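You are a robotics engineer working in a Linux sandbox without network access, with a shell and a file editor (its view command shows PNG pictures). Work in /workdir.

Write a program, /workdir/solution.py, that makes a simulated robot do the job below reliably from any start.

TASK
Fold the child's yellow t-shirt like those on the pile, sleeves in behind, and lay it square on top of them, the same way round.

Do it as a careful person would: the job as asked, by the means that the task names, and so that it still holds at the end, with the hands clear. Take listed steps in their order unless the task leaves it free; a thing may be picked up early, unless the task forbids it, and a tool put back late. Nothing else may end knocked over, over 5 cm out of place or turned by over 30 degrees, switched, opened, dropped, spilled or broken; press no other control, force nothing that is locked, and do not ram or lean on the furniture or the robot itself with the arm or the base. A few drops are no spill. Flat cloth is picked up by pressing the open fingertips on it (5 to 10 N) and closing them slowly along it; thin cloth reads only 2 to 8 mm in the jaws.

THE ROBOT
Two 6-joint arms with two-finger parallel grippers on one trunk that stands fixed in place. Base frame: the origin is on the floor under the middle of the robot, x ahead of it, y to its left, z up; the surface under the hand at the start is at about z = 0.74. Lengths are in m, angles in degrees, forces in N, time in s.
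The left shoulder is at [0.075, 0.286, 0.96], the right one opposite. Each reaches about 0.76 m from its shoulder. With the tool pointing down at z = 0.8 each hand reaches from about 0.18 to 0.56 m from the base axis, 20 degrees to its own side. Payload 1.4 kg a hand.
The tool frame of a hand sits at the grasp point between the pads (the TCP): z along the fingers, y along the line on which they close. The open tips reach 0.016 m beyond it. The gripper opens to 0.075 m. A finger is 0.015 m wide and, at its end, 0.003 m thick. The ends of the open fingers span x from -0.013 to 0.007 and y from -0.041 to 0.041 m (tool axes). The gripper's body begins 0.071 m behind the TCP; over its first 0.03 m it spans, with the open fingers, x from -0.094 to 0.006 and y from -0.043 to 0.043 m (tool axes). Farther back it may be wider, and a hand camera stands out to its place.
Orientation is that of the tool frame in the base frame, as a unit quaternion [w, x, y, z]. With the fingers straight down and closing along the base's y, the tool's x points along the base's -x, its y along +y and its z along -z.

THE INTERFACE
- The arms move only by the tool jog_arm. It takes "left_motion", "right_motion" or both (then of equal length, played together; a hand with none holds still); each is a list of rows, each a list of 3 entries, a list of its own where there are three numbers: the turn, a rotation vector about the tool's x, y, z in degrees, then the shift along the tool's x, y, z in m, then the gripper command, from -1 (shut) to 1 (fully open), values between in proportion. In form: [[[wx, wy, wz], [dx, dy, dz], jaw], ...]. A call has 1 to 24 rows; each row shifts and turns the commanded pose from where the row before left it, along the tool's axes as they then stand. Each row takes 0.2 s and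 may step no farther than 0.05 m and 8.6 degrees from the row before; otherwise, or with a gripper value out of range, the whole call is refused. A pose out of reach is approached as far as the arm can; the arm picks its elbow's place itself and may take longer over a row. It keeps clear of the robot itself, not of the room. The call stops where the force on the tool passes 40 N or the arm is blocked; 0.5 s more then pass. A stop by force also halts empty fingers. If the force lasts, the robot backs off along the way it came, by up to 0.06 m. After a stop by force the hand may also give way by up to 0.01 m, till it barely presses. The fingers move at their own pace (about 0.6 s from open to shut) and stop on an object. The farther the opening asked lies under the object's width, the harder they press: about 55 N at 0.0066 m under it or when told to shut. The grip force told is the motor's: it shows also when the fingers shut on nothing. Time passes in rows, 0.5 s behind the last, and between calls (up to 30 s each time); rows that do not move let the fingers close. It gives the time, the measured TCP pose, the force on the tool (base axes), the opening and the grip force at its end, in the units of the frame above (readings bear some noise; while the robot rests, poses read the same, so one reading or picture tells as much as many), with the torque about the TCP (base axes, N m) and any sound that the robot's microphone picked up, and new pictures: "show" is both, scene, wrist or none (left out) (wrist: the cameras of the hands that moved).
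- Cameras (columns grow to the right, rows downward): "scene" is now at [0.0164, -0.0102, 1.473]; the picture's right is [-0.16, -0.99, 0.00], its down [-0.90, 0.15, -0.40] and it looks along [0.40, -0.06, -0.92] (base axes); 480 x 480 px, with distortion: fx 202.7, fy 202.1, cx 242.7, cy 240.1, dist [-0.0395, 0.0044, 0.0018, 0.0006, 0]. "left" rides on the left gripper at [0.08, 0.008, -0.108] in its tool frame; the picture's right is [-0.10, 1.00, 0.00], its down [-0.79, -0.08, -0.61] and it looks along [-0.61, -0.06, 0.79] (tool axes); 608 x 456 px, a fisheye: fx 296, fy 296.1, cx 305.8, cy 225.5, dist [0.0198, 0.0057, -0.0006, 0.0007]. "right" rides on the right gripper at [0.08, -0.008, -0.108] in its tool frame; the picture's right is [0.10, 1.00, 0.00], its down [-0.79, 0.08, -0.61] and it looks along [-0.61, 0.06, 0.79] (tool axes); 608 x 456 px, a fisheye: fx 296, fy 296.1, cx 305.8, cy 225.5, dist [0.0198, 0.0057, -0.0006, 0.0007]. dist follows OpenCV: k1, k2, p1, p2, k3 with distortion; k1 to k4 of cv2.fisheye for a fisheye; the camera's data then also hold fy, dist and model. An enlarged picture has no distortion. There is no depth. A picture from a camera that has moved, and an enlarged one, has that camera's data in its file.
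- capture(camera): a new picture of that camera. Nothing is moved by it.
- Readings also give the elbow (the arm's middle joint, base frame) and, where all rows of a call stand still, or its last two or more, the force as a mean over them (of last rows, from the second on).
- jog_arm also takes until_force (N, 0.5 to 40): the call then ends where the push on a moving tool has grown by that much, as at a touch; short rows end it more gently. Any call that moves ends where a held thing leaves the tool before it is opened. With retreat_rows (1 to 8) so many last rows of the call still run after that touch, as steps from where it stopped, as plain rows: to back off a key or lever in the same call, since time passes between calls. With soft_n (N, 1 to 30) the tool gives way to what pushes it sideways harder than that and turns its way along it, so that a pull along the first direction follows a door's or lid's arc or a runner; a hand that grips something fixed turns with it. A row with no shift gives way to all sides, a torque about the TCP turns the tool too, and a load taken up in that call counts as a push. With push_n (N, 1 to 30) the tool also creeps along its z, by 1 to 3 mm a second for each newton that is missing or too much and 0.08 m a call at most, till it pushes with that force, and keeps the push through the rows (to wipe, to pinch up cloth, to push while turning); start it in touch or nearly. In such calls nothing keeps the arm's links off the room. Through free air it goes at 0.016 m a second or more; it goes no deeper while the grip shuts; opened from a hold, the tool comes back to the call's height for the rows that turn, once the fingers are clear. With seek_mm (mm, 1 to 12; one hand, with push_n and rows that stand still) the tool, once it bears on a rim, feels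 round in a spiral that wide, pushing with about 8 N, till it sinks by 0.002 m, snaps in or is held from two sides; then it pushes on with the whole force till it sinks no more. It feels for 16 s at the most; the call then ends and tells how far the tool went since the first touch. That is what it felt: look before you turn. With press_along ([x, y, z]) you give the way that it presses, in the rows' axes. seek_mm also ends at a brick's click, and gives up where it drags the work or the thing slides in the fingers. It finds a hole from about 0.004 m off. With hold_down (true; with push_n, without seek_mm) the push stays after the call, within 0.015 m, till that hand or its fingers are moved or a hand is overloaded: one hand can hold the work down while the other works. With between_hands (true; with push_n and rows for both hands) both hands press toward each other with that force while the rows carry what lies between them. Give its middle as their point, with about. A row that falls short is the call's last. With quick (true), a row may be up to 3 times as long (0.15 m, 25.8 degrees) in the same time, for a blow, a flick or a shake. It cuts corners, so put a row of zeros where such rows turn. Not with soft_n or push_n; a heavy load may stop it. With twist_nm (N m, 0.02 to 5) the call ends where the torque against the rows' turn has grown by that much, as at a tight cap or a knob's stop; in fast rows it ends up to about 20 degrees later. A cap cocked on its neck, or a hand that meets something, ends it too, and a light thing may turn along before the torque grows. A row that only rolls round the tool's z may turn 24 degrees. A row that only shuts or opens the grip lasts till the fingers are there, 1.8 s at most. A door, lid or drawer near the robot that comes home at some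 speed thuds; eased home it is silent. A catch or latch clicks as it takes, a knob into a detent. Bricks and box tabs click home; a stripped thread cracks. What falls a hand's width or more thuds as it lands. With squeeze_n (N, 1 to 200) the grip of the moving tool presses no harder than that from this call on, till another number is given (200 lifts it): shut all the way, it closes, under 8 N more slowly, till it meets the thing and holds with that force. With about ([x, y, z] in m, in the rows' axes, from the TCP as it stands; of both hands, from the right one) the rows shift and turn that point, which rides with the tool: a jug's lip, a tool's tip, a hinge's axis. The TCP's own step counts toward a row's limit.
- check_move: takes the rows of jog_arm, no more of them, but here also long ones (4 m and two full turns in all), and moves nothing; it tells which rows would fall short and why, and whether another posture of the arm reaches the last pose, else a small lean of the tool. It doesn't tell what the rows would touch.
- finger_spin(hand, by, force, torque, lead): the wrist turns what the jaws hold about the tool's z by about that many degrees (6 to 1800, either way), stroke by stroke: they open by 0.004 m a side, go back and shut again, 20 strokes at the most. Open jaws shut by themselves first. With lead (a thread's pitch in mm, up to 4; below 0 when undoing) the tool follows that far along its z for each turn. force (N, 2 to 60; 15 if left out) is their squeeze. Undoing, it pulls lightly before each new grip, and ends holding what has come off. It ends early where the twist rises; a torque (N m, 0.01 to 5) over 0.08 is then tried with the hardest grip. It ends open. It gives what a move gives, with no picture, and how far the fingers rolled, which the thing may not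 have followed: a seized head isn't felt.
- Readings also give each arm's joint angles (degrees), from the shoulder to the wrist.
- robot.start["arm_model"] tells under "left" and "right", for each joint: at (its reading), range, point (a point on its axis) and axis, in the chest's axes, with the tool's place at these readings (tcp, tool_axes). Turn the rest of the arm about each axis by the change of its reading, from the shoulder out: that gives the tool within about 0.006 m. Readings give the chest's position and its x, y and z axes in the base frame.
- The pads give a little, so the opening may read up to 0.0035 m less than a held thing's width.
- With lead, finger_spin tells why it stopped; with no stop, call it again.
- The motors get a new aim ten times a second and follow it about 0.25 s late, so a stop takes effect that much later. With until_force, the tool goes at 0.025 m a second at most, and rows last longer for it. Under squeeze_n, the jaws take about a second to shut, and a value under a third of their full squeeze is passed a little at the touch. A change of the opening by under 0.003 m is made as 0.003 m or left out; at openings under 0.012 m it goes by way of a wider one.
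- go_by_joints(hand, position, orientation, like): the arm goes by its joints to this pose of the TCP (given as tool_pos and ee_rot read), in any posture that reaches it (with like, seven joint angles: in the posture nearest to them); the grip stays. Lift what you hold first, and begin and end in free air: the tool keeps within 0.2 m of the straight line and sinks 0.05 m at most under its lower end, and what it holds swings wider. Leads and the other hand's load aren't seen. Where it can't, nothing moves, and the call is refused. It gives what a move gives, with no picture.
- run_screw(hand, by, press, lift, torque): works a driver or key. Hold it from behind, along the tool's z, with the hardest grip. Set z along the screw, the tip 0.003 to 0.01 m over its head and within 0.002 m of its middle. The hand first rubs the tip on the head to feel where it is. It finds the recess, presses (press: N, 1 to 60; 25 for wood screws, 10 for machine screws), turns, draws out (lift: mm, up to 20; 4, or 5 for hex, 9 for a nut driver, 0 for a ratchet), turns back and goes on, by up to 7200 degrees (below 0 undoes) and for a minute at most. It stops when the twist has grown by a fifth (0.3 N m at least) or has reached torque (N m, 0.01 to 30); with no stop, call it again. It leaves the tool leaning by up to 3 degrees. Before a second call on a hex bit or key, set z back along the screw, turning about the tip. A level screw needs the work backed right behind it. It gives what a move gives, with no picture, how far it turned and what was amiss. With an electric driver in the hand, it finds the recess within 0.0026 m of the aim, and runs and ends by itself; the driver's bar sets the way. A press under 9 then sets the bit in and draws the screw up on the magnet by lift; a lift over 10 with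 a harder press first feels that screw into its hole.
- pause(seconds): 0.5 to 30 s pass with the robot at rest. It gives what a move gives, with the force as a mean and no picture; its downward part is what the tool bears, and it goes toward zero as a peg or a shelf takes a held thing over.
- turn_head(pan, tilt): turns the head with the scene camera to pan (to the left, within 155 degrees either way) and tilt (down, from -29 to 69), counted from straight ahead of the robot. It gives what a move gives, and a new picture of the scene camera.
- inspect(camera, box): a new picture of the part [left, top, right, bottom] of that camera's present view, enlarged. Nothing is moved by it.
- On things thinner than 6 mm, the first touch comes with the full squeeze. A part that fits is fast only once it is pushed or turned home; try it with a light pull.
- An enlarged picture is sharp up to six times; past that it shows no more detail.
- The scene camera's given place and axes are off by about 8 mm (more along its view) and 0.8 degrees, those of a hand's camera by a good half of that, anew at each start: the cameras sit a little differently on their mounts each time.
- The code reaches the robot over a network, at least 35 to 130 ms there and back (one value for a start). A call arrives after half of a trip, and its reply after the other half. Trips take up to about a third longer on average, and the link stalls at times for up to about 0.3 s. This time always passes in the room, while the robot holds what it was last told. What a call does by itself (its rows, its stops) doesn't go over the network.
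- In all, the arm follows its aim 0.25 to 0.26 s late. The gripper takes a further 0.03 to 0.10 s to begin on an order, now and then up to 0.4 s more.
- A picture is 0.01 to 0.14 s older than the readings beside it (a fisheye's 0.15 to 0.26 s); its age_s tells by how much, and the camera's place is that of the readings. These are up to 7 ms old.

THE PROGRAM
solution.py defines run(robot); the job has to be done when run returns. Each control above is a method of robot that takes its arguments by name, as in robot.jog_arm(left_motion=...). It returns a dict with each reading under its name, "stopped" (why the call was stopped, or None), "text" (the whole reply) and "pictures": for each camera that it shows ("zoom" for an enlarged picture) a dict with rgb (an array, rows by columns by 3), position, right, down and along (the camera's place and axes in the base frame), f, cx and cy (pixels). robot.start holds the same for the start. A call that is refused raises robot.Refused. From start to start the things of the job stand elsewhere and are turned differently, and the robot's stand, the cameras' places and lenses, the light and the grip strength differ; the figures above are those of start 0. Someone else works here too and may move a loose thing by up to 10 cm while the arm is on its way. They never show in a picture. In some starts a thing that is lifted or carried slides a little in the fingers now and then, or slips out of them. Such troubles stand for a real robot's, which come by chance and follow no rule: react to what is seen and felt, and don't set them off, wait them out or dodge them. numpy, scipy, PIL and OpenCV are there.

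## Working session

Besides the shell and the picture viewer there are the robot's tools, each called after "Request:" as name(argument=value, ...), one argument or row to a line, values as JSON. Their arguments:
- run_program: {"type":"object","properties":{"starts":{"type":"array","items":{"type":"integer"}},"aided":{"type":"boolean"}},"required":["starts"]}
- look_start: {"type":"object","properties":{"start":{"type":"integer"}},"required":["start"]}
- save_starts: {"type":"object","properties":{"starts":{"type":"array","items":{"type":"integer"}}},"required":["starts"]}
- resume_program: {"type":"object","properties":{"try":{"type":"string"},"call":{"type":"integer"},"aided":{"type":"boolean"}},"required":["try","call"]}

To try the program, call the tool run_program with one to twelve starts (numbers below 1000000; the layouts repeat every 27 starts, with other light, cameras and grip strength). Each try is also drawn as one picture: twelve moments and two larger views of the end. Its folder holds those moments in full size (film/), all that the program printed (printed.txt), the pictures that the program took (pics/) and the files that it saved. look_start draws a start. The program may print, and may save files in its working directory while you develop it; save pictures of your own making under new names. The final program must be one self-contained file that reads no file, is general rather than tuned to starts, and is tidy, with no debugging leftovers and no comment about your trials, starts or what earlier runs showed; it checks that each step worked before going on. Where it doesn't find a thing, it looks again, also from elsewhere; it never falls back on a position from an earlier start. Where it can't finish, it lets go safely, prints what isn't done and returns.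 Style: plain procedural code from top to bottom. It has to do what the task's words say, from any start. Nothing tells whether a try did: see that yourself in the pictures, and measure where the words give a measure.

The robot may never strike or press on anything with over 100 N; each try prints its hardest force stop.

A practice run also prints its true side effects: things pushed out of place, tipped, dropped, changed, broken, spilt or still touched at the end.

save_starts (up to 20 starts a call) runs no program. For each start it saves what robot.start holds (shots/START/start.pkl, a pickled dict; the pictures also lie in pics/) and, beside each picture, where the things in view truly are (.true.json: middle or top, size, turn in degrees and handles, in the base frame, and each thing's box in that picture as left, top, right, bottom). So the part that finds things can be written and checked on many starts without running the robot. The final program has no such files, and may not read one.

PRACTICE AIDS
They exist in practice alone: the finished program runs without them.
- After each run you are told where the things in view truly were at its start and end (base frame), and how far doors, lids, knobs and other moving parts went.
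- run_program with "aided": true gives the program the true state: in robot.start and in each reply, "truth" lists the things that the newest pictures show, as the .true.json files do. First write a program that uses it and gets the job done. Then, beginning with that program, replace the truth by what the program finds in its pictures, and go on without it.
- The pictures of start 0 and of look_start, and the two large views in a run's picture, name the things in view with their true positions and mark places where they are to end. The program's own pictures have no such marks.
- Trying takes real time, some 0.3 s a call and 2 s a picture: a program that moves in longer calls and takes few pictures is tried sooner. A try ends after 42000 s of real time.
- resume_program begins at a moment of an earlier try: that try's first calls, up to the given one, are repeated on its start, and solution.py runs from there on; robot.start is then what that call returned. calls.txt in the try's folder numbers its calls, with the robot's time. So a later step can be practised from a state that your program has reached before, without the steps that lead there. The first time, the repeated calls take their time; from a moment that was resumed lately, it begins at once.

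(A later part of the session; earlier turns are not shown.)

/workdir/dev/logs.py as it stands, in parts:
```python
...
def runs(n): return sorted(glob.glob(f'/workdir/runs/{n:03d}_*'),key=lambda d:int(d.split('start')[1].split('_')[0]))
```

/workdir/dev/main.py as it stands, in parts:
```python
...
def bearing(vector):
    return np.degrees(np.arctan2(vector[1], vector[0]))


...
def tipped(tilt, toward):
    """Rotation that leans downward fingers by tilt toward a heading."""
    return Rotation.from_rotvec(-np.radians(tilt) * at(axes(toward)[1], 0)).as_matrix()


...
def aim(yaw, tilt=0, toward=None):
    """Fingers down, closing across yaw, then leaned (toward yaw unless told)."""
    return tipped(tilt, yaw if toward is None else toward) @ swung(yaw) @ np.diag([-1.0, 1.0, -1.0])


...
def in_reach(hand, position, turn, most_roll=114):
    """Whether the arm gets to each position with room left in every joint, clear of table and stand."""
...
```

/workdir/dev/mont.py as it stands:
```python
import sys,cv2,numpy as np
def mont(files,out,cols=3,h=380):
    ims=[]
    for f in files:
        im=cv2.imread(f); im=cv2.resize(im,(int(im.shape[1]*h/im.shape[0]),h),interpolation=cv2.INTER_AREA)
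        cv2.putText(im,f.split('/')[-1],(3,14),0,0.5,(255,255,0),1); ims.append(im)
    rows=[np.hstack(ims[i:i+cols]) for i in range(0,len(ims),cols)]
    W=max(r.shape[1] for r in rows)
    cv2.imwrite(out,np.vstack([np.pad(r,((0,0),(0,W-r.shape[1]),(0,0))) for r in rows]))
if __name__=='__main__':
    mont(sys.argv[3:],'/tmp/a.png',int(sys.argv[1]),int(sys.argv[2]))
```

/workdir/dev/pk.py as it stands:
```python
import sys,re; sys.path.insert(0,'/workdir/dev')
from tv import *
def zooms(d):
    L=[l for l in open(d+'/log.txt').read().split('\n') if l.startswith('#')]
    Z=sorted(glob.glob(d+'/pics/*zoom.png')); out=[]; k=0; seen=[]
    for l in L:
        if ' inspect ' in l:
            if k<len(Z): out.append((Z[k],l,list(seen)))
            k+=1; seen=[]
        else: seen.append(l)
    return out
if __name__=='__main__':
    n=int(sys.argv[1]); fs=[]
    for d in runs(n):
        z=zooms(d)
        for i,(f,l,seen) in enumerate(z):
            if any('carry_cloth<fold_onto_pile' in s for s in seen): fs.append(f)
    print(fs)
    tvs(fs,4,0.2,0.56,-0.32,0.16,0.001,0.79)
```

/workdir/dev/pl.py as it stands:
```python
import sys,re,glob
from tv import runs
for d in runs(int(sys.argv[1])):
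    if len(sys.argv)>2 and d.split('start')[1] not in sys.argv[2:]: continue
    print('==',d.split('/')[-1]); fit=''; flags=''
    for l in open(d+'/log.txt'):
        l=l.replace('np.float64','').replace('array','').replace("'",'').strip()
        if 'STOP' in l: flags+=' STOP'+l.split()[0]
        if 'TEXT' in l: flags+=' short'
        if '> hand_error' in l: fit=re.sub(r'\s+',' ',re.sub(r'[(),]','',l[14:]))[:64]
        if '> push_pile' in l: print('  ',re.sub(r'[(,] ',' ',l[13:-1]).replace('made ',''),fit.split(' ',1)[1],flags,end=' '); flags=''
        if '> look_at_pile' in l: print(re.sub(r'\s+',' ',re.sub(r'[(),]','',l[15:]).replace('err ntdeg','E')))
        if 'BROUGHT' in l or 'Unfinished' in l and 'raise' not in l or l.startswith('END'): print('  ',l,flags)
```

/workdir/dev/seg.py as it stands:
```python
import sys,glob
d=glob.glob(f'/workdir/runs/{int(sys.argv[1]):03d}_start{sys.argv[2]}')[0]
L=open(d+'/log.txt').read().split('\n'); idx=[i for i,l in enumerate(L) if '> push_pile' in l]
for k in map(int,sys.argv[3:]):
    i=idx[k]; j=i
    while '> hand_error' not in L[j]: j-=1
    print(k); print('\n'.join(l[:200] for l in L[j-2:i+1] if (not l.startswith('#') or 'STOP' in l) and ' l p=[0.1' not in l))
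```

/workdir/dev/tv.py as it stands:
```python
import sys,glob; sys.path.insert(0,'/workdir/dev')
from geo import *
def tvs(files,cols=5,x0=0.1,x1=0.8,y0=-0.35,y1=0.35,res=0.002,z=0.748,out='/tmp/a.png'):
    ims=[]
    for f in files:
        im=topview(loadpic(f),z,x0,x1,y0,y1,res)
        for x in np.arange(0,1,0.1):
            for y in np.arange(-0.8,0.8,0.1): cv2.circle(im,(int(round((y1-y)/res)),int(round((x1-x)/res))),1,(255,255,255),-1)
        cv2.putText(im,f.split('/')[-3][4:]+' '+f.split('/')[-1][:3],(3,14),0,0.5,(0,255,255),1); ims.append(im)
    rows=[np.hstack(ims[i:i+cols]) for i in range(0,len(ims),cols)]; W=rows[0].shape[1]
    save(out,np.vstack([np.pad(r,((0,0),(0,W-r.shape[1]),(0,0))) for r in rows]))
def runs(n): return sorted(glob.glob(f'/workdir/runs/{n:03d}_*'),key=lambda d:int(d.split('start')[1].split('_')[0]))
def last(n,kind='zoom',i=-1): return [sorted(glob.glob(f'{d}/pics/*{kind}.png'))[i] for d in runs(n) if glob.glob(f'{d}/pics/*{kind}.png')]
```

```bash
cd /workdir && cat dev/seq.py && python3 dev/seq.py 30 && python3 dev/pl.py 30 270 288 272 294 | cut -c1-150
```

```text
import sys,re; sys.path.insert(0,'/workdir/dev')
from tv import *
n=int(sys.argv[1]); ss=sys.argv[2:] or [d.split('start')[1] for d in runs(n)]; rows=[]; W=14
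for s in ss:
    d=f'/workdir/runs/{n:03d}_start{s}'; Z=sorted(glob.glob(d+'/pics/*zoom.png')); k=-1; lab='home'; ims=[]
    for l in open(d+'/log.txt'):
        if ' inspect ' in l: k+=1
        if '> push_pile' in l: lab=l.split("'")[1]
        if 'carry_cloth<fold_onto' in l: lab='fold'
        m=re.search(r"find_(loaded_)?pile \{'place': \[(.*?)\]",l)
        if m and lab and k<len(Z):
            x,y,h=eval(m.group(2)); r=0.0024
            im=topview(loadpic(Z[k]),0.765,x-0.165,x+0.165,y-0.165,y+0.165,r)[:137,:137].copy()
            for i,t in enumerate((s+' '+lab.split('@')[0],'@'+lab.split('@')[-1])): cv2.putText(im,t,(2,10+122*i),0,0.38,(0,255,255),1)
            ims.append(im); lab=None
    if ims: rows.append(np.hstack((ims+[ims[0]*0]*W)[:W]))
save('/tmp/a.png',np.vstack(rows))
== 030_start270
   rFw(4,-0)@90/2/17.6+0 ok [ 2. -1. 0.] [ 0.6 -0.4 4.3] [1. 0.8]  [ 0.422 -0.332 -16.591] E [6. 0.] -0.9
   rFw(4,-0)@90/-7/16.5-3 ok [6. 9. 3.] [-1.4 -0.7 4.1] [1. 0.64]  [ 0.347 -0.165 44.808] E [ 21. -24.] -22.6
   rF(-15,-36)@270/-4/3.2-8 ok [23. 26. -1.] [ 2.6 -0.6 4.3] [0.76 0.68]  [ 0.384 -0.18 50.185] E [ 8. 12.] -3.8
   rFw(4,-0)@90/-7/3.2-8 ok [ 7. 9. -0.] [ 1.6 -0.5 4.9] [1. 0.76]  [ 0.365 -0.166 71.02 ] E [-8. -1.] 4.8
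   rFw(4,-0)@0/-4/4.7-5 ok [10. 9. 6.] [ 0.6 -0.9 4.1] [1. 0.8]  [ 0.37 -0.125 87.262] E [-6. 4.] 0.9
[ 0.384 -0.128 85.251]
   unseen rFw(6,-0)@180/-1/8.1-3 BAD [10. 18. -1.] [ 2.7 -3.2 3.2] [0.36 1.09]  [ 0.383 -0.129 85.112] E [-80. 2.] -4.5
   rFw(6,-0)@180/-1/8.1-3 BAD [13. 18. -1.] [ 2.2 -2.6 2.6] [0.35 0.99]  [ 0.397 -0.186 92.817] E [-24. 17.] 3.3
   unseen rFw(6,-0)@180/5/13.4+7 BAD [10. 14. -2.] [ 3.5 -2.6 4.9] [0.47 1.26]  [ 0.396 -0.187 92.631] E [-116. -55.] 50.2
   rFw(6,-0)@180/5/13.4+7 BAD [ 8. 17. 2.] [ 1.2 -3.6 3.1] [0.39 1.41]  [ 0.342 -0.302 56.155] E [-1. -6.] 13.9
   rF(6,-38)@270/7/6.0+7 ok [ 2. 18. -4.] [ 7.4 -0.8 7.3] [0.55 1.17]  [ 0.363 -0.359 5.63 ] E [ 3. -22.] -20.0
   unseen rFw(6,-0)@270/-6/4.2+6 BAD [10. 21. 12.] [ 0.1 -4.8 -0.3] [0.29 1.04]  [ 0.362 -0.359 5.449] E [-41. 6.] -18.4
   hindered rFw(6,-0)@270/-5/5.4+6 BAD [14. 22. 10.] [-1.1 -4.2 -0.4] [0.3 0.87]  short [ 0.389 -0.412 31.905] E [ 7. 12.] 7.0
   rFw(6,-0)@90/7/1.2+6 ok [ 11. -11. -9.] [ 1.2 -3.3 6.7] [0.93 0.99]  [ 0.379 -0.395 21.546] E [7. 1.] -4.2
   unseen rFw(6,-0)@270/3/10.6+3 BAD [22. 20. 6.] [-1.2 -5.3 -2.6] [0.31 0.9 ]  [ 0.379 -0.396 21.975] E [-102. -21.] 23.5
   rFw(6,-0)@270/3/10.6+3 BAD [23. 18. 7.] [-0.2 -4.9 -2.3] [0.29 0.9 ]  [ 0.396 -0.506 -2.467] E [ 6. -2.] -1.3
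   END 380.4 4340 
== 030_start272
   rFw(4,-0)@90/7/9.7+0 ok [ 6. 17. -6.] [ 5.8 3.1 -1.1] [0.98 0.88]  [ 0.455 -0.381 -33.426] E [ -1. -27.] -10.4
   rFw(-15,0)@90/-7/21.2+0 ok [ 4. 22. -9.] [-1.4 3.6 -1. ] [0.97 0.46]  [ 0.366 -0.203 39.378] E [21. -9.] -40.2
   rF(-15,-36)@270/-6/3.2-8 ok [ 11. -13. 28.] [-3.9 3. -1.9] [0.77 0.8 ]  [ 0.396 -0.214 48.095] E [-1. 13.] -5.7
   <run_path>.Unfinished: a move ended short (no way there) 
   END 121.2 1964 
== 030_start288
   rF(-15,-19)@90/-7/9.7+0 ok [-13. 16. 1.] [0.8 1.8 3. ] [0.95 0.54]  short [ 0.493 -0.424 25.605] E [ 5. 11.] -2.4
   rFw(-15,0)@90/2/16.5-2 ok [-15. 8. 9.] [4. 1.8 2.7] [1. 0.72]  [ 0.46 -0.268 2.07 ] E [-4. -6.] -0.4
   rFw(-15,0)@90/-7/16.5-1 ok [-11. 12. 8.] [1.2 3.4 1.4] [1. 0.45]  [ 0.358 -0.168 88.406] E [-2. 12.] 5.3
   rFw(4,-0)@0/-1/2.3+0 ok [-8. 5. 11.] [3.8 0.8 1.9] [0.97 0.72]  [ 0.359 -0.146 89.131] E [-0. -0.] -0.5
[ 0.366 -0.209 80.415]
   rF(18,36)@0/5/5.4+0 ok [25. 8. 10.] [-0.4 10.2 -3.5] [0.71 1.14]  short [ 0.409 -0.179 58.458] E [ -5. -31.] -1.5
   rFw(6,-0)@270/6/11.5+3 ok [-9. 21. 9.] [-6.7 -1.5 3.1] [0.61 1.05]  [ 0.466 -0.298 1.8 ] E [ 25. -10.] -8.3
   rFw(6,-0)@270/-3/10.6+3 ok [-6. -0. 15.] [-0.2 4.2 3. ] [0.72 1.23]  [ 0.501 -0.394 24.383] E [-1. 13.] 0.3
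   rFw(6,-0)@270/4/11.5+3 ok [-19. 14. 9.] [-2. 2. 6.1] [0.75 0.94]  [ 0.494 -0.513 -17.377] E [ 10. -22.] -9.5
   END 289.4 4633 
== 030_start294
   rFw(4,-0)@90/-2/21.2+0 ok [ 14. -11. 2.] [-0.2 -0.6 2.1] [0.98 0.71]  [ 0.445 -0.237 5.799] E [-2. -4.] -2.1
   rFw(-15,0)@90/-7/15.4+1 ok [17. -2. 5.] [-0.1 1.3 0. ] [1. 0.55]  [ 0.333 -0.141 91.368] E [11. 5.] 7.0
   rFw(4,-0)@0/5/2.7-4 ok [ 8. -7. 7.] [ 0.8 -2.4 1.4] [0.99 0.78]  [ 0.336 -0.119 80.464] E [-4. -3.] -0.3
[ 0.341 -0.137 78.566]
   rFw(6,-0)@180/-5/6.7-2 ok [-5. 5. 7.] [ 1.2 -1.6 1.3] [0.66 0.96]  [ 0.351 -0.229 99.094] E [27. 1.] -5.8
   unseen rFw(6,-0)@180/5/7.4-2 BAD [-60. 20. -48.] [ -6.2 -40.4 -10. ] [0.76 1.09]  [ 0.351 -0.228 98.524] E [-72. -19.] 28.5
   rFw(6,-0)@180/5/7.4-2 BAD [-60. 19. -45.] [ -6.1 -39.4 -8.9] [0.72 1.13]  [ 0.352 -0.318 71.049] E [13. 15.] 1.6
   rF(6,38)@0/5/6.0-7 ok [ 32. -25. 10.] [ 6.6 3.2 -1.2] [0.68 1.24]  [ 0.42 -0.319 38.035] E [-17. -63.] -12.8
   rFw(6,-0)@90/4/2.7-1 ok [32. -6. 4.] [3.5 0.3 8.3] [0.77 0.95]  [ 0.404 -0.291 22.366] E [ 5. -2.] -7.8
   rFw(6,-0)@270/4/15.4-3 ok [19. 2. 12.] [-0.1 8.7 4.9] [0.53 1.33]  [ 0.4 -0.448 -28.224] E [ 7. -1.] -5.7
   END 268.6 4054 
```

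View /tmp/a.png

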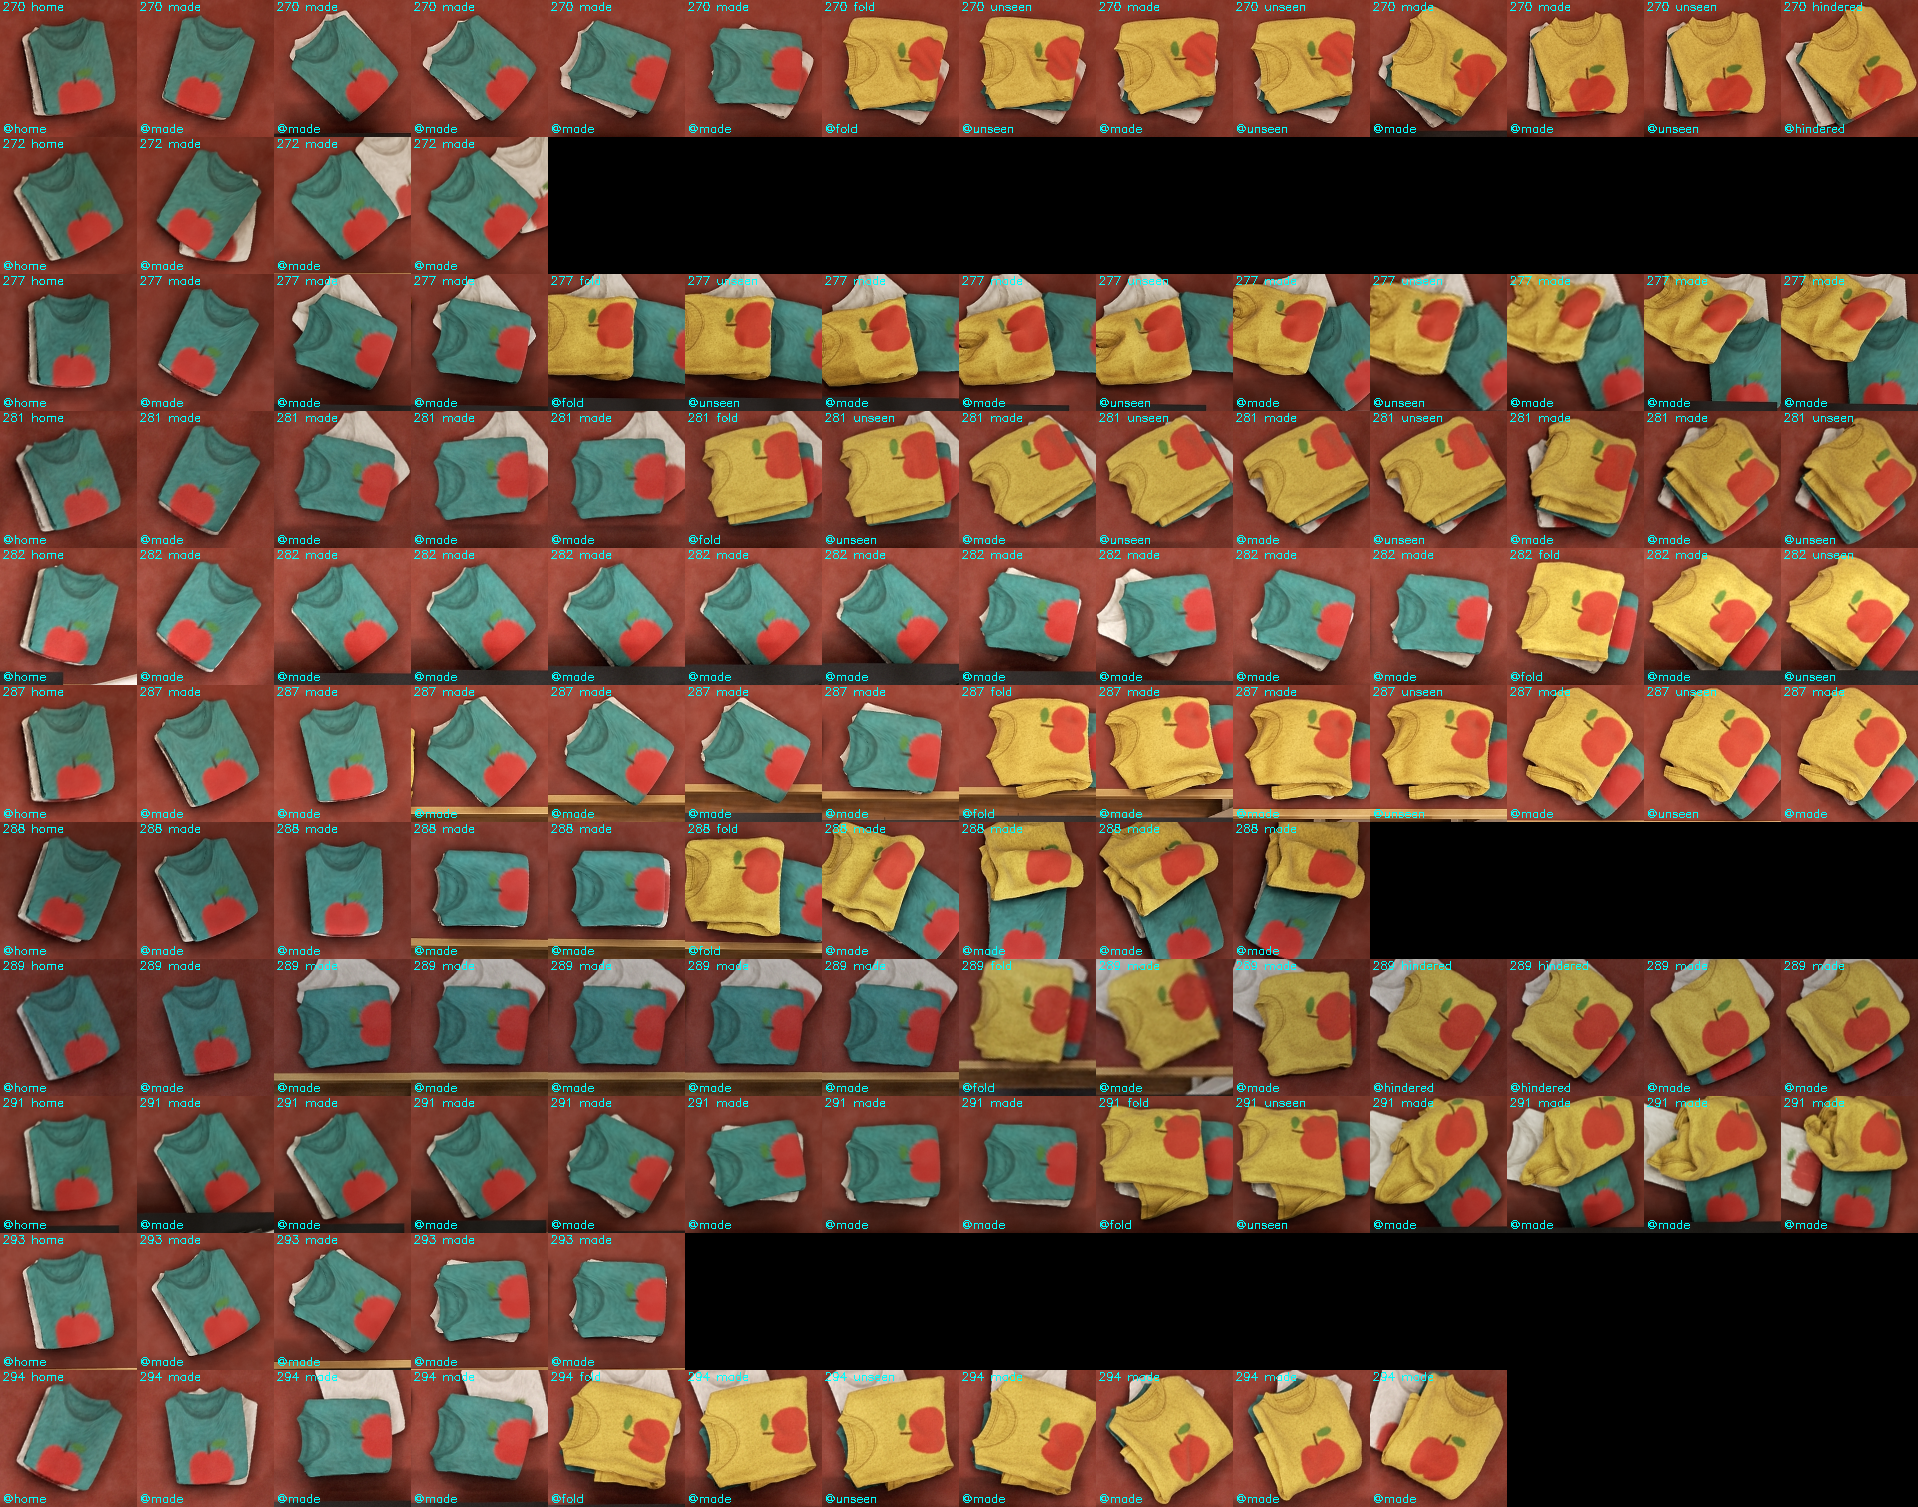

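```bash
cd /workdir && python3 dev/seg.py 30 272 0 1; python3 dev/seg.py 30 294 0 1;  python3 dev/seg.py 30 289 1; tail -30 runs/030_start280/log.txt | cut -c1-170 | grep -v "^ *[lr] p" | head -20
```

```text
0
     r p=[ 0.441 -0.587  0.872] F=[-2.2, 1.7, 0.0]
   > hand_error ('right', 'ok', (array([ 6., 17., -6.]), array([ 5.8,  3.1, -1.1]), array([0.98, 0.88])))
     r p=[ 0.439 -0.612  0.776] e=[-3.  7.  1.] rot=[ 1.  0. -1.] F=[-3.5, 2.1, 0.0] w=74.9
     r p=[ 0.441 -0.614  0.768] e=[ 2. -3. -8.] rot=[-0. -0.  0.] F=[0.2, 1.0, -0.1] w=74.9
     r p=[ 0.431 -0.602  0.767] e=[-3.  1. -6.] rot=[ 1.  1. -0.] F=[2.9, -2.8, -2.2] w=74.9
     r p=[ 0.371 -0.55   0.774] e=[-4. -1.  1.] rot=[-1.  1.  2.] F=[1.2, -1.9, 2.5] w=74.9
     r p=[ 0.355 -0.488  0.777] e=[ 19. -19.   4.] rot=[-4. -4. -1.] F=[-0.3, -5.2, 11.8] w=74.9
     r p=[ 0.334 -0.45   0.781] e=[ 1.  5. -1.] rot=[ 1. -0. -1.] F=[2.0, -2.4, 3.2] w=74.9
     r p=[ 0.323 -0.47   0.886] e=[-1.  3. -5.] rot=[ 2.  2. -0.] F=[-1.1, -0.1, 0.1] w=74.9
   > push_pile ('made', 'rFw(4,-0)@90/7/9.7+0')
1
     r p=[ 0.435 -0.494  0.869] F=[-1.4, 1.5, 0.7]
   > hand_error ('right', 'ok', (array([ 4., 22., -9.]), array([-1.4,  3.6, -1. ]), array([0.97, 0.46])))
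     r p=[ 0.421 -0.537  0.777] e=[-6.  0.  2.] rot=[-0.  2. -1.] F=[-0.6, 0.5, 3.8] w=74.9
     r p=[ 0.421 -0.537  0.777] e=[ 0. -0.  0.] rot=[ 0. -0.  0.] F=[1.3, -0.8, 3.8] w=74.9
     r p=[ 0.433 -0.525  0.78 ] e=[-3. -3. -2.] rot=[-0.  0.  1.] F=[-0.2, -1.7, 0.6] w=74.9
     r p=[ 0.51  -0.47   0.787] e=[ 9. -2.  6.] rot=[-1. -3. -2.] F=[-2.6, 0.7, 1.0] w=74.9
     r p=[ 0.536 -0.387  0.781] e=[-7. -2. -0.] rot=[-1.  1.  0.] F=[3.1, -1.6, 6.6] w=74.9
     r p=[ 0.537 -0.294  0.783] e=[-3. -3. -1.] rot=[-1.  1. -0.] F=[2.3, -0.7, 3.1] w=74.9
     r p=[ 0.491 -0.206  0.786] e=[-1.  4.  2.] rot=[ 2. -0.  0.] F=[1.8, 0.6, -1.3] w=74.9
     r p=[ 0.484 -0.199  0.785] e=[2. 3. 1.] rot=[ 1. -0.  1.] F=[2.3, 0.6, -1.1] w=74.9
     r p=[ 0.514 -0.201  0.894] e=[ 6.  2. -1.] rot=[-0. -2.  0.] F=[0.3, 0.7, -0.8] w=74.9
   > push_pile ('made', 'rFw(-15,0)@90/-7/21.2+0')
0
     r p=[ 0.381 -0.557  0.872] F=[-0.9, 0.9, 0.5]
   > hand_error ('right', 'ok', (array([ 14., -11.,   2.]), array([-0.2, -0.6,  2.1]), array([0.98, 0.71])))
     r p=[ 0.363 -0.557  0.778] e=[1. 4. 2.] rot=[ 1.  0. -0.] F=[0.3, 0.2, 0.5] w=75.0
     r p=[ 0.365 -0.56   0.77 ] e=[ 3. -3. -9.] rot=[-1. -1.  0.] F=[-0.7, -0.1, 0.9] w=75.0
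     r p=[ 0.366 -0.542  0.77 ] e=[-2.  2. -4.] rot=[1. 0. 0.] F=[1.2, -1.6, -1.8] w=75.0
     r p=[ 0.398 -0.501  0.773] e=[-0. -4. -0.] rot=[-1.  0. -0.] F=[0.1, -0.1, 0.0] w=75.0
     r p=[ 0.423 -0.447  0.773] e=[-1. -2. -1.] rot=[-1.  0. -0.] F=[-0.3, -1.3, -0.8] w=75.0
     r p=[ 0.445 -0.389  0.775] e=[2. 1. 2.] rot=[-0. -0.  0.] F=[1.0, -0.9, -0.5] w=75.0
     r p=[ 0.457 -0.336  0.776] e=[ 2. -2.  3.] rot=[ 0. -0.  0.] F=[-2.5, -1.0, 2.2] w=75.0
     r p=[ 0.457 -0.333  0.775] e=[ 1. -7.  2.] rot=[-2. -0.  0.] F=[2.9, -7.3, 11.0] w=75.0
     r p=[ 0.461 -0.351  0.88 ] e=[ 1.  6. -5.] rot=[ 2.  0. -1.] F=[0.5, 1.1, -1.1] w=75.0
   > push_pile ('made', 'rFw(4,-0)@90/-2/21.2+0')
1
     r p=[ 0.5   -0.334  0.872] F=[-3.6, -1.1, -0.5]
   > hand_error ('right', 'ok', (array([17., -2.,  5.]), array([-0.1,  1.3,  0. ]), array([1.  , 0.55])))
     r p=[ 0.489 -0.355  0.778] e=[-4.  2.  3.] rot=[ 0.  1. -1.] F=[-0.5, 0.0, 0.6] w=75.0
     r p=[ 0.492 -0.356  0.773] e=[ 4. -1. -5.] rot=[-0. -1. -0.] F=[-1.1, 1.0, 4.3] w=75.0
     r p=[ 0.493 -0.346  0.774] e=[ 2. -8. -3.] rot=[-2. -1.  1.] F=[1.6, -2.5, 1.9] w=75.0
     r p=[ 0.504 -0.254  0.779] e=[-3.  5.  2.] rot=[ 1.  0. -1.] F=[-1.6, -0.4, 0.3] w=75.0
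     r p=[ 0.49  -0.177  0.777] e=[-1. -6.  0.] rot=[-1.  0.  0.] F=[2.0, -0.5, 1.8] w=75.0
     r p=[ 0.438 -0.1    0.777] e=[-0. -1.  0.] rot=[-0. -1. -0.] F=[2.4, 0.7, 1.4] w=75.0
     r p=[ 0.429 -0.09   0.777] e=[2. 1. 1.] rot=[ 0. -0.  1.] F=[3.0, 1.5, 0.0] w=75.0
     r p=[ 0.455 -0.089  0.885] e=[ 1.  3. -2.] rot=[ 1. -0.  0.] F=[0.9, 0.1, -0.7] w=75.0
   > push_pile ('made', 'rFw(-15,0)@90/-7/15.4+1')
1
     r p=[ 0.555 -0.286  0.87 ] F=[1.3, 0.0, 0.1]
   > hand_error ('right', 'ok', (array([-5., 21., -3.]), array([-0.7,  2.7,  3.4]), array([0.99, 0.36])))
     r p=[ 0.57  -0.332  0.777] e=[-2.  1.  3.] rot=[ 0.  1. -0.] F=[-0.4, 0.1, 0.9] w=75.0
     r p=[ 0.574 -0.332  0.769] e=[ 4. -0. -8.] rot=[-0. -1. -0.] F=[0.5, 1.0, -0.1] w=75.0
     r p=[ 0.566 -0.316  0.767] e=[-3. -1. -6.] rot=[-0.  1.  0.] F=[3.2, -0.8, -1.6] w=75.0
     r p=[ 0.578 -0.238  0.779] e=[ 6. -3.  7.] rot=[-1. -1. -2.] F=[-0.7, 0.1, 1.9] w=75.0
     r p=[ 0.557 -0.16   0.778] e=[13. -8.  5.] rot=[-2. -4. -2.] F=[3.4, -3.8, 8.6] w=74.9
     r p=[ 0.458 -0.086  0.78 ] e=[-23.   3.  -2.] rot=[2. 5. 2.] F=[2.1, 1.2, -1.3] w=75.0
     r p=[ 0.469 -0.08   0.783] e=[-1.  3.  1.] rot=[1. 0. 1.] F=[2.6, 1.2, -0.3] w=75.0
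     r p=[ 0.5   -0.074  0.894] e=[6. 5. 1.] rot=[ 1. -2.  0.] F=[1.2, -0.1, -0.4] w=75.0
   > push_pile ('made', 'rFw(-15,0)@90/-7/15.4+2')
#13 inspect look<search<take_fold_line t=None real=91
   > find_shirt {'hem': [0.36, 0.098], 'heading': 3.187}
#14 jog_arm reach_over<take<take_fold_line t=34.4 real=106
#15 pause reach_over<take<take_fold_line t=35.5 real=111
#16 capture hand_error<take<take_fold_line t=None real=113
   > hand_error ('right', 'BAD', None)
#17 jog_arm stand_aside<take_fold_line<fold_sleeves t=40.6 real=127
FAIL Traceback (most recent call last):
  File "solution.py", line 869, in run
    try: job(robot)
         ~~~^^^^^^^
  File "solution.py", line 811, in run
    fold_sleeves(robot)
    ~~~~~~~~~~~~^^^^^^^
  File "solution.py", line 543, in fold_sleeves
    shirt, held = take_fold_line(robot)
                  ~~~~~~~~~~~~~~^^^^^^^
  File "solution.py", line 538, in take_fold_line
    raise Unfinished("the shirt isn't where it was seen")
<run_path>.Unfinished: the shirt isn't where it was seen
```

```bash
cd /workdir && for s in 288 291 277 287 282 281 289 270 294; do echo "== $s"; grep -B400 "carry_cloth<fold_onto" runs/030_start$s/log.txt | grep -E "find_strip|find_pile" | tail -2 | sed 's/np.float64//g' | cut -c1-190;  grep -A2 -E "pinch<take<fold_onto|carry_cloth<fold_onto" runs/030_start$s/log.txt | grep -v "^--" | grep -E "^ |STOP" | tail -6 | cut -c1-120; done 2>&1 | head -90
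```

```text
== 288
   > find_pile {'place': [0.359, -0.146, 89.131], 'length': 0.231, 'width': 0.19}
   > find_strip {'hem': [0.361, 0.041], 'heading': 86.967, 'length': 0.418, 'widths': [0.171, 0.18, 0.189, 0.197, 0.201, 0.198, 0.195, 0.186, 0.17]}
     r p=[0.25  0.243 0.765] e=[-5. -1.  1.] rot=[-0.  1. -0.] F=[-1.2, 0.2, 6.1] w=74.1
     r p=[0.256 0.253 0.766] e=[5. 9. 1.] rot=[ 2. -2.  0.] F=[-0.2, -1.8, 8.2] w=1.1
     l p=[ 0.459 -0.002  0.823] e=[-1. -1. -5.] rot=[-0. -1. -2.] F=[-3.7, 0.7, 0.3] w=3.0
     r p=[ 0.25  -0.021  0.826] e=[ 0. -7. -2.] rot=[-3. -0. -2.] F=[1.0, 1.8, -0.1] w=1.1
     l p=[ 0.46  -0.235  0.813] e=[ 4. -1.  7.] rot=[-1. -0. -0.] F=[-1.6, 3.2, 6.7] w=3.0
     r p=[ 0.255 -0.256  0.81 ] e=[ 7. -0. -1.] rot=[ 0. -0.  1.] F=[1.1, 0.4, 0.3] w=1.1
== 291
   > find_pile {'place': [0.368, -0.163, 87.797], 'length': 0.23, 'width': 0.19}
   > find_strip {'hem': [0.375, 0.03], 'heading': 89.482, 'length': 0.421, 'widths': [0.184, 0.185, 0.189, 0.187, 0.185, 0.189, 0.191, 0.194, 0.195]}
     l p=[0.467 0.253 0.758] e=[-10.  -1. -10.] rot=[-1.  3.  1.] F=[-0.2, 1.6, 12.2] w=2.0
     r p=[0.26  0.217 0.773] e=[6. 6. 1.] rot=[ 1. -2. -1.] F=[-0.6, -1.6, 13.5] w=1.7
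     l p=[ 0.465 -0.011  0.819] e=[-1. -3. -9.] rot=[-0. -2. -1.] F=[-3.5, 1.8, 0.4] w=2.0
     r p=[ 0.259 -0.042  0.82 ] e=[ 5. -0. -8.] rot=[-1. -1. -0.] F=[2.0, 1.2, -1.2] w=1.7
     l p=[ 0.456 -0.246  0.807] e=[3. 3. 2.] rot=[ 0.  1. -0.] F=[-1.6, 2.7, 5.7] w=1.7
     r p=[ 0.259 -0.286  0.814] e=[ 4. -2.  2.] rot=[ 0. -1.  0.] F=[0.1, 1.4, 1.2] w=1.7
== 277
   > find_pile {'place': [0.333, -0.144, 79.28], 'length': 0.231, 'width': 0.19}
   > find_strip {'hem': [0.37, 0.034], 'heading': 84.174, 'length': 0.429, 'widths': [0.165, 0.167, 0.168, 0.175, 0.177, 0.175, 0.176, 0.179, 0.181]}
     l p=[0.466 0.253 0.757] e=[-13.  -2.  -7.] rot=[-2.  3.  0.] F=[-2.1, 0.8, 9.6] w=3.0
     r p=[0.31 0.29 0.78] e=[6. 4. 3.] rot=[ 1. -1. -1.] F=[2.6, 1.0, 9.5] w=3.4
     l p=[0.423 0.005 0.818] e=[ -7.   3. -10.] rot=[ 1. -1. -1.] F=[-6.2, 2.0, -0.1] w=3.0
     r p=[0.268 0.021 0.83 ] e=[ 2. -9.  2.] rot=[-4.  1.  0.] F=[3.5, 1.2, -0.4] w=3.4
     l p=[ 0.39  -0.234  0.812] e=[6. 3. 6.] rot=[ 1.  0. -1.] F=[0.2, 6.7, 15.2] w=3.0
     r p=[ 0.246 -0.21   0.814] e=[6. 1. 3.] rot=[ 0. -1.  0.] F=[3.7, 0.0, 1.2] w=3.4
== 287
   > find_pile {'place': [0.337, -0.126, 83.381], 'length': 0.234, 'width': 0.194}
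   > find_strip {'hem': [0.351, 0.054], 'heading': 83.369, 'length': 0.425, 'widths': [0.182, 0.182, 0.185, 0.18, 0.182, 0.179, 0.179, 0.177, 0.173]}
     l p=[0.444 0.257 0.76 ] e=[-5. -2. -6.] rot=[-0.  2.  0.] F=[-3.9, 1.5, 10.0] w=4.1
     r p=[0.296 0.254 0.762] e=[ 9. 10. -3.] rot=[ 2. -2.  0.] F=[0.5, 0.0, 9.7] w=4.9
     l p=[0.415 0.007 0.824] e=[-8.  0. -4.] rot=[-0.  0. -1.] F=[-4.7, 2.0, 0.5] w=3.6
     r p=[ 0.268 -0.019  0.824] e=[ 3. -6. -4.] rot=[-3. -0. -1.] F=[2.0, 1.9, -0.4] w=2.9
     l p=[ 0.402 -0.226  0.814] e=[11.  2.  6.] rot=[ 1. -1.  0.] F=[-3.8, 6.1, 10.1] w=3.6
     r p=[ 0.257 -0.253  0.815] e=[8. 1. 4.] rot=[ 0. -1.  0.] F=[2.6, -0.2, 0.7] w=2.9
== 282
   > find_pile {'place': [0.352, -0.16, 84.104], 'length': 0.231, 'width': 0.189}
   > find_strip {'hem': [0.366, 0.016], 'heading': 85.301, 'length': 0.42, 'widths': [0.191, 0.203, 0.201, 0.2, 0.198, 0.2, 0.199, 0.201, 0.197]}
     l p=[0.474 0.23  0.758] e=[-10.  -2.  -8.] rot=[-1.  2.  0.] F=[-0.7, 1.0, 9.3] w=5.9
     r p=[0.288 0.27  0.772] e=[8. 9. 1.] rot=[ 2. -1. -0.] F=[2.6, -0.1, 11.9] w=6.6
     l p=[ 0.452 -0.023  0.819] e=[-4.  1. -9.] rot=[ 0. -1. -2.] F=[-4.6, 1.7, -0.6] w=3.2
     r p=[ 0.265 -0.001  0.826] e=[ 2. -8. -3.] rot=[-3.  1. -1.] F=[3.0, 1.1, 0.3] w=3.2
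     l p=[ 0.433 -0.252  0.812] e=[ 5. -1.  6.] rot=[-0.  0. -1.] F=[-5.7, 7.5, 6.0] w=3.2
     r p=[ 0.26  -0.219  0.812] e=[8. 8. 1.] rot=[ 2. -1.  1.] F=[0.9, 1.9, 5.8] w=3.2
== 281
   > find_pile {'place': [0.364, -0.137, 90.999], 'length': 0.233, 'width': 0.198}
   > find_strip {'hem': [0.371, 0.049], 'heading': 86.108, 'length': 0.424, 'widths': [0.178, 0.175, 0.179, 0.18, 0.183, 0.182, 0.186, 0.185, 0.176]}
     l p=[0.465 0.267 0.76 ] e=[-8. -2. -4.] rot=[-1.  2.  0.] F=[-3.4, 0.0, 8.3] w=5.7
     r p=[0.31  0.292 0.763] e=[13. 17. -3.] rot=[ 4. -3. -0.] F=[1.4, -3.0, 8.5] w=2.7
     l p=[0.452 0.024 0.823] e=[-9.  2. -5.] rot=[ 0.  0. -2.] F=[-5.3, 1.1, -0.7] w=5.2
     r p=[0.299 0.011 0.828] e=[ 3. -9. -0.] rot=[-4.  1. -0.] F=[3.6, 1.8, 0.0] w=2.7
     l p=[ 0.456 -0.221  0.811] e=[16. -2.  5.] rot=[-0. -2. -0.] F=[0.9, 3.0, 10.8] w=5.2
     r p=[ 0.307 -0.231  0.812] e=[10. -0.  1.] rot=[ 0. -1.  0.] F=[2.9, 1.0, 0.3] w=2.7
== 289
   > find_pile {'place': [0.355, -0.108, 82.669], 'length': 0.229, 'width': 0.199}
   > find_strip {'hem': [0.377, 0.072], 'heading': 87.041, 'length': 0.424, 'widths': [0.208, 0.208, 0.208, 0.204, 0.206, 0.206, 0.202, 0.192, 0.174]}
     l p=[0.48  0.281 0.758] e=[-10.   0.  -9.] rot=[-1.  3.  1.] F=[0.2, 1.0, 9.4] w=6.3
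     r p=[0.293 0.305 0.767] e=[ 8. 14. -1.] rot=[ 3. -2. -0.] F=[2.2, -0.7, 10.0] w=6.5
     l p=[0.456 0.029 0.822] e=[-6.  2. -7.] rot=[ 0. -1. -2.] F=[-4.8, 1.5, 1.7] w=2.9
     r p=[0.266 0.032 0.828] e=[ -0. -11.  -0.] rot=[-5.  1. -0.] F=[3.1, 1.8, -0.6] w=3.2
     l p=[ 0.443 -0.208  0.807] e=[8. 4. 1.] rot=[ 1. -1.  0.] F=[-4.4, 5.2, 4.1] w=2.9
     r p=[ 0.258 -0.194  0.811] e=[6. 3. 0.] rot=[ 1. -0.  0.] F=[0.1, 0.1, 0.7] w=3.2
== 270
   > find_pile {'place': [0.37, -0.125, 87.262], 'length': 0.229, 'width': 0.187}
   > find_strip {'hem': [0.381, 0.069], 'heading': 86.59, 'length': 0.417, 'widths': [0.185, 0.182, 0.18, 0.173, 0.175, 0.17, 0.174, 0.174, 0.178]}
     r p=[0.304 0.277 0.763] e=[-3. -5.  2.] rot=[-1.  1. -0.] F=[1.6, 1.9, 0.6] w=58.0
     r p=[0.317 0.297 0.75 ] e=[ 13.  20. -13.] rot=[ 5. -3. -0.] F=[-0.3, -2.8, 9.4] w=3.4
     l p=[0.446 0.02  0.822] e=[-1. -0. -7.] rot=[ 0. -1. -2.] F=[-3.1, 2.6, 0.0] w=5.2
     r p=[0.293 0.019 0.826] e=[ -4. -13.  -2.] rot=[-5.  2. -1.] F=[0.8, 1.4, -1.5] w=2.9
     l p=[ 0.441 -0.218  0.804] e=[ 9.  6. -1.] rot=[ 2. -1.  1.] F=[-3.0, 4.5, 4.2] w=5.2
     r p=[ 0.288 -0.215  0.808] e=[ 6.  4. -3.] rot=[ 1. -0. -0.] F=[0.3, 0.1, 1.0] w=2.9
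== 294
   > find_pile {'place': [0.336, -0.119, 80.464], 'length': 0.235, 'width': 0.2}
   > find_strip {'hem': [0.365, 0.065], 'heading': 84.86, 'length': 0.433, 'widths': [0.204, 0.206, 0.211, 0.212, 0.213, 0.213, 0.209, 0.203, 0.204]}
     l p=[0.468 0.265 0.757] e=[-7. -2. -9.] rot=[-1.  2.  1.] F=[-1.1, 1.1, 9.0] w=3.6
     r p=[0.294 0.291 0.761] e=[10. 17. -4.] rot=[ 4. -3.  0.] F=[0.2, -5.1, 9.3] w=5.9
     l p=[0.434 0.015 0.823] e=[-6.  1. -6.] rot=[ 1. -0. -1.] F=[-2.9, 1.2, -0.2] w=3.4
     r p=[0.256 0.019 0.826] e=[ -1. -11.  -2.] rot=[-5.  1.  0.] F=[2.3, 1.9, 0.2] w=3.1
     l p=[ 0.413 -0.233  0.801] e=[ 9.  4. -5.] rot=[ 2. -2.  0.] F=[-3.3, 3.2, 0.4] w=3.4
     r p=[ 0.235 -0.215  0.809] e=[ 5.  4. -3.] rot=[ 1. -0. -0.] F=[2.4, 0.4, 0.1] w=3.1
```

```bash
cd /workdir && python3 - <<'E'
import sys; sys.path.insert(0,'dev')
from pk import *
fs=[];gs=[]
for d in runs(30):
    z=zooms(d)
    for i,(f,l,seen) in enumerate(z):
        if any('carry_cloth<fold_onto_pile' in s for s in seen): fs+= [z[i-1][0]]; gs+=[f]
tvs(fs,9,0.22,0.54,-0.1,0.52,0.0016,0.748,'/tmp/b.png'); tvs(gs,9,0.22,0.54,-0.36,0.1,0.0016,0.785,'/tmp/c.png')
import cv2
cv2.imwrite('/tmp/a.png',np.vstack([np.rot90(cv2.imread('/tmp/b.png'),0)[:,:,:],]))
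a=cv2.imread('/tmp/b.png'); b=cv2.imread('/tmp/c.png'); n=len(fs); wa=a.shape[1]//9; wb=b.shape[1]//9
T=[np.hstack([a[:,i*wa:(i+1)*wa],b[:,i*wb:(i+1)*wb]]) for i in range(n)]; T+=[T[0]*0]*(-n%3)
cv2.imwrite('/tmp/a.png',np.vstack([np.hstack(T[i:i+3]) for i in range(0,len(T),3)]))
E
```

```text
(no output)
```

View /tmp/a.png

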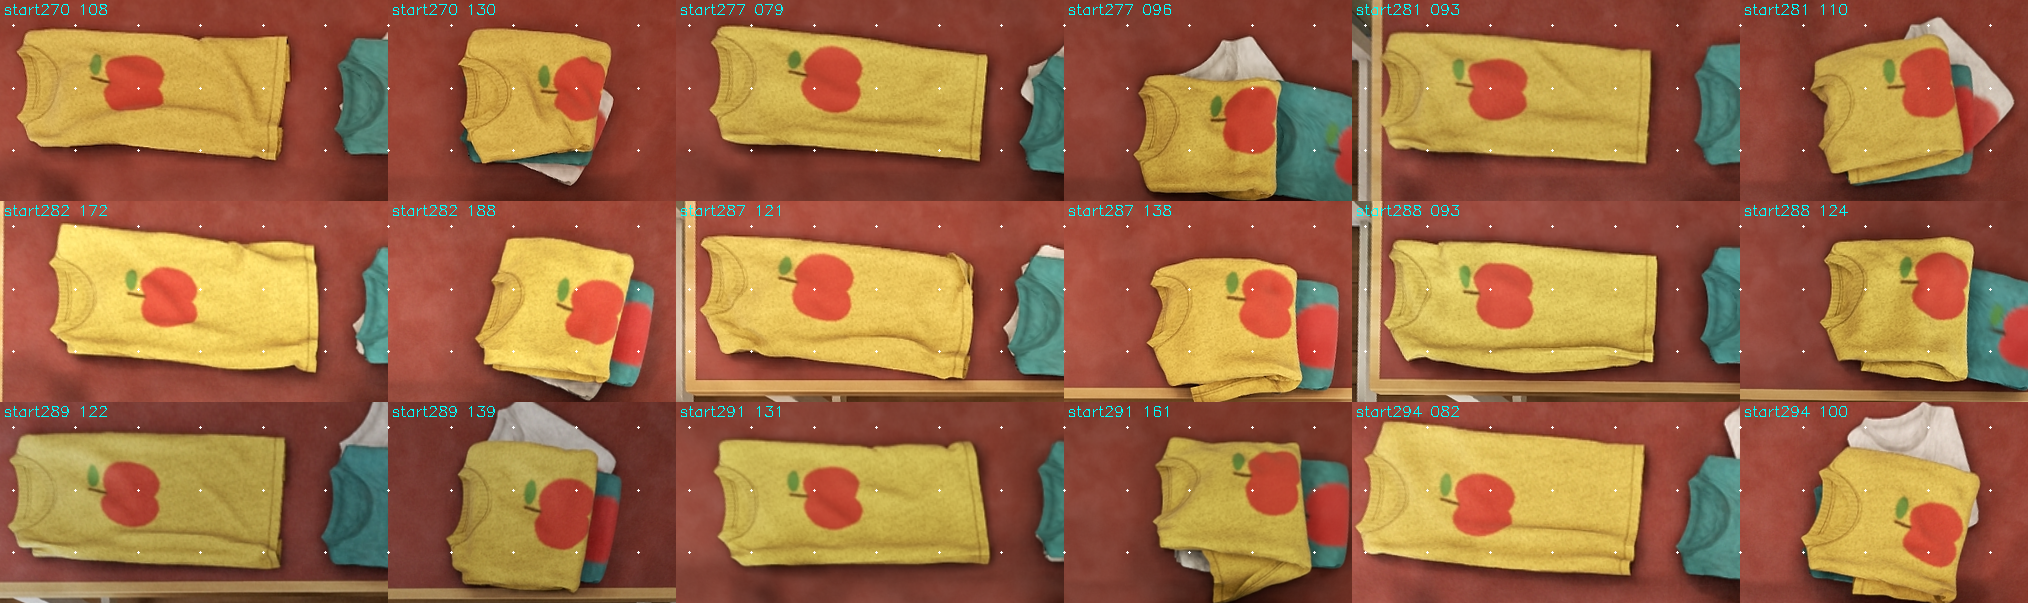

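```bash
cd /workdir && python3 - <<'E'
import sys,glob,json; sys.path.insert(0,'dev')
import numpy as np, main as M
from mont import mont
fs=[]
for s,k in ((287,138),(281,110),(294,100)):
    P=sorted(glob.glob(f'runs/030_start{s}/pics/*.png')); i=[j for j,p in enumerate(P) if f'{k:03d}_zoom' in p][0]
    fs+=P[i-4:i+1]
mont(fs,'/tmp/a.png',5,300)
for s,k in ((287,138),(281,110),(294,100),(288,124),(277,96),(270,130),(282,188),(291,161),(289,139)):
    P=sorted(glob.glob(f'runs/030_start{s}/pics/*_left.json')); P=[p for p in P if int(p.split('/')[-1][:3])<k][-1]
    c=json.load(open(P)); print(s,np.round(c['position'],3))
for x in (0.41,0.43,0.45,0.47):
    print(x,[ (y,next((t for t in range(0,80) if M.in_reach('left',np.array([x,y,0.81])-(R:=M.tipped(t,M.bearing([x-.06,y-.3]))@M.aim(-95))@M.TIP,R)),None)) for y in (-0.1,-0.15,-0.2,-0.225,-0.25,-0.275)])
E
```

```text
287 [ 0.424 -0.095  0.837]
281 [ 0.461 -0.087  0.821]
294 [ 0.441 -0.102  0.811]
288 [ 0.464 -0.1    0.822]
277 [ 0.424 -0.104  0.828]
270 [ 0.452 -0.085  0.813]
282 [ 0.45  -0.119  0.82 ]
291 [ 0.457 -0.112  0.821]
289 [ 0.467 -0.076  0.815]
0.41 [(-0.1, 11), (-0.15, 20), (-0.2, 29), (-0.225, 34), (-0.25, 39), (-0.275, 44)]
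0.43 [(-0.1, 14), (-0.15, 23), (-0.2, 32), (-0.225, 37), (-0.25, 42), (-0.275, 47)]
0.45 [(-0.1, 17), (-0.15, 25), (-0.2, 34), (-0.225, 39), (-0.25, 44), (-0.275, 50)]
0.47 [(-0.1, 20), (-0.15, 28), (-0.2, 37), (-0.225, 42), (-0.25, 47), (-0.275, 53)]
```

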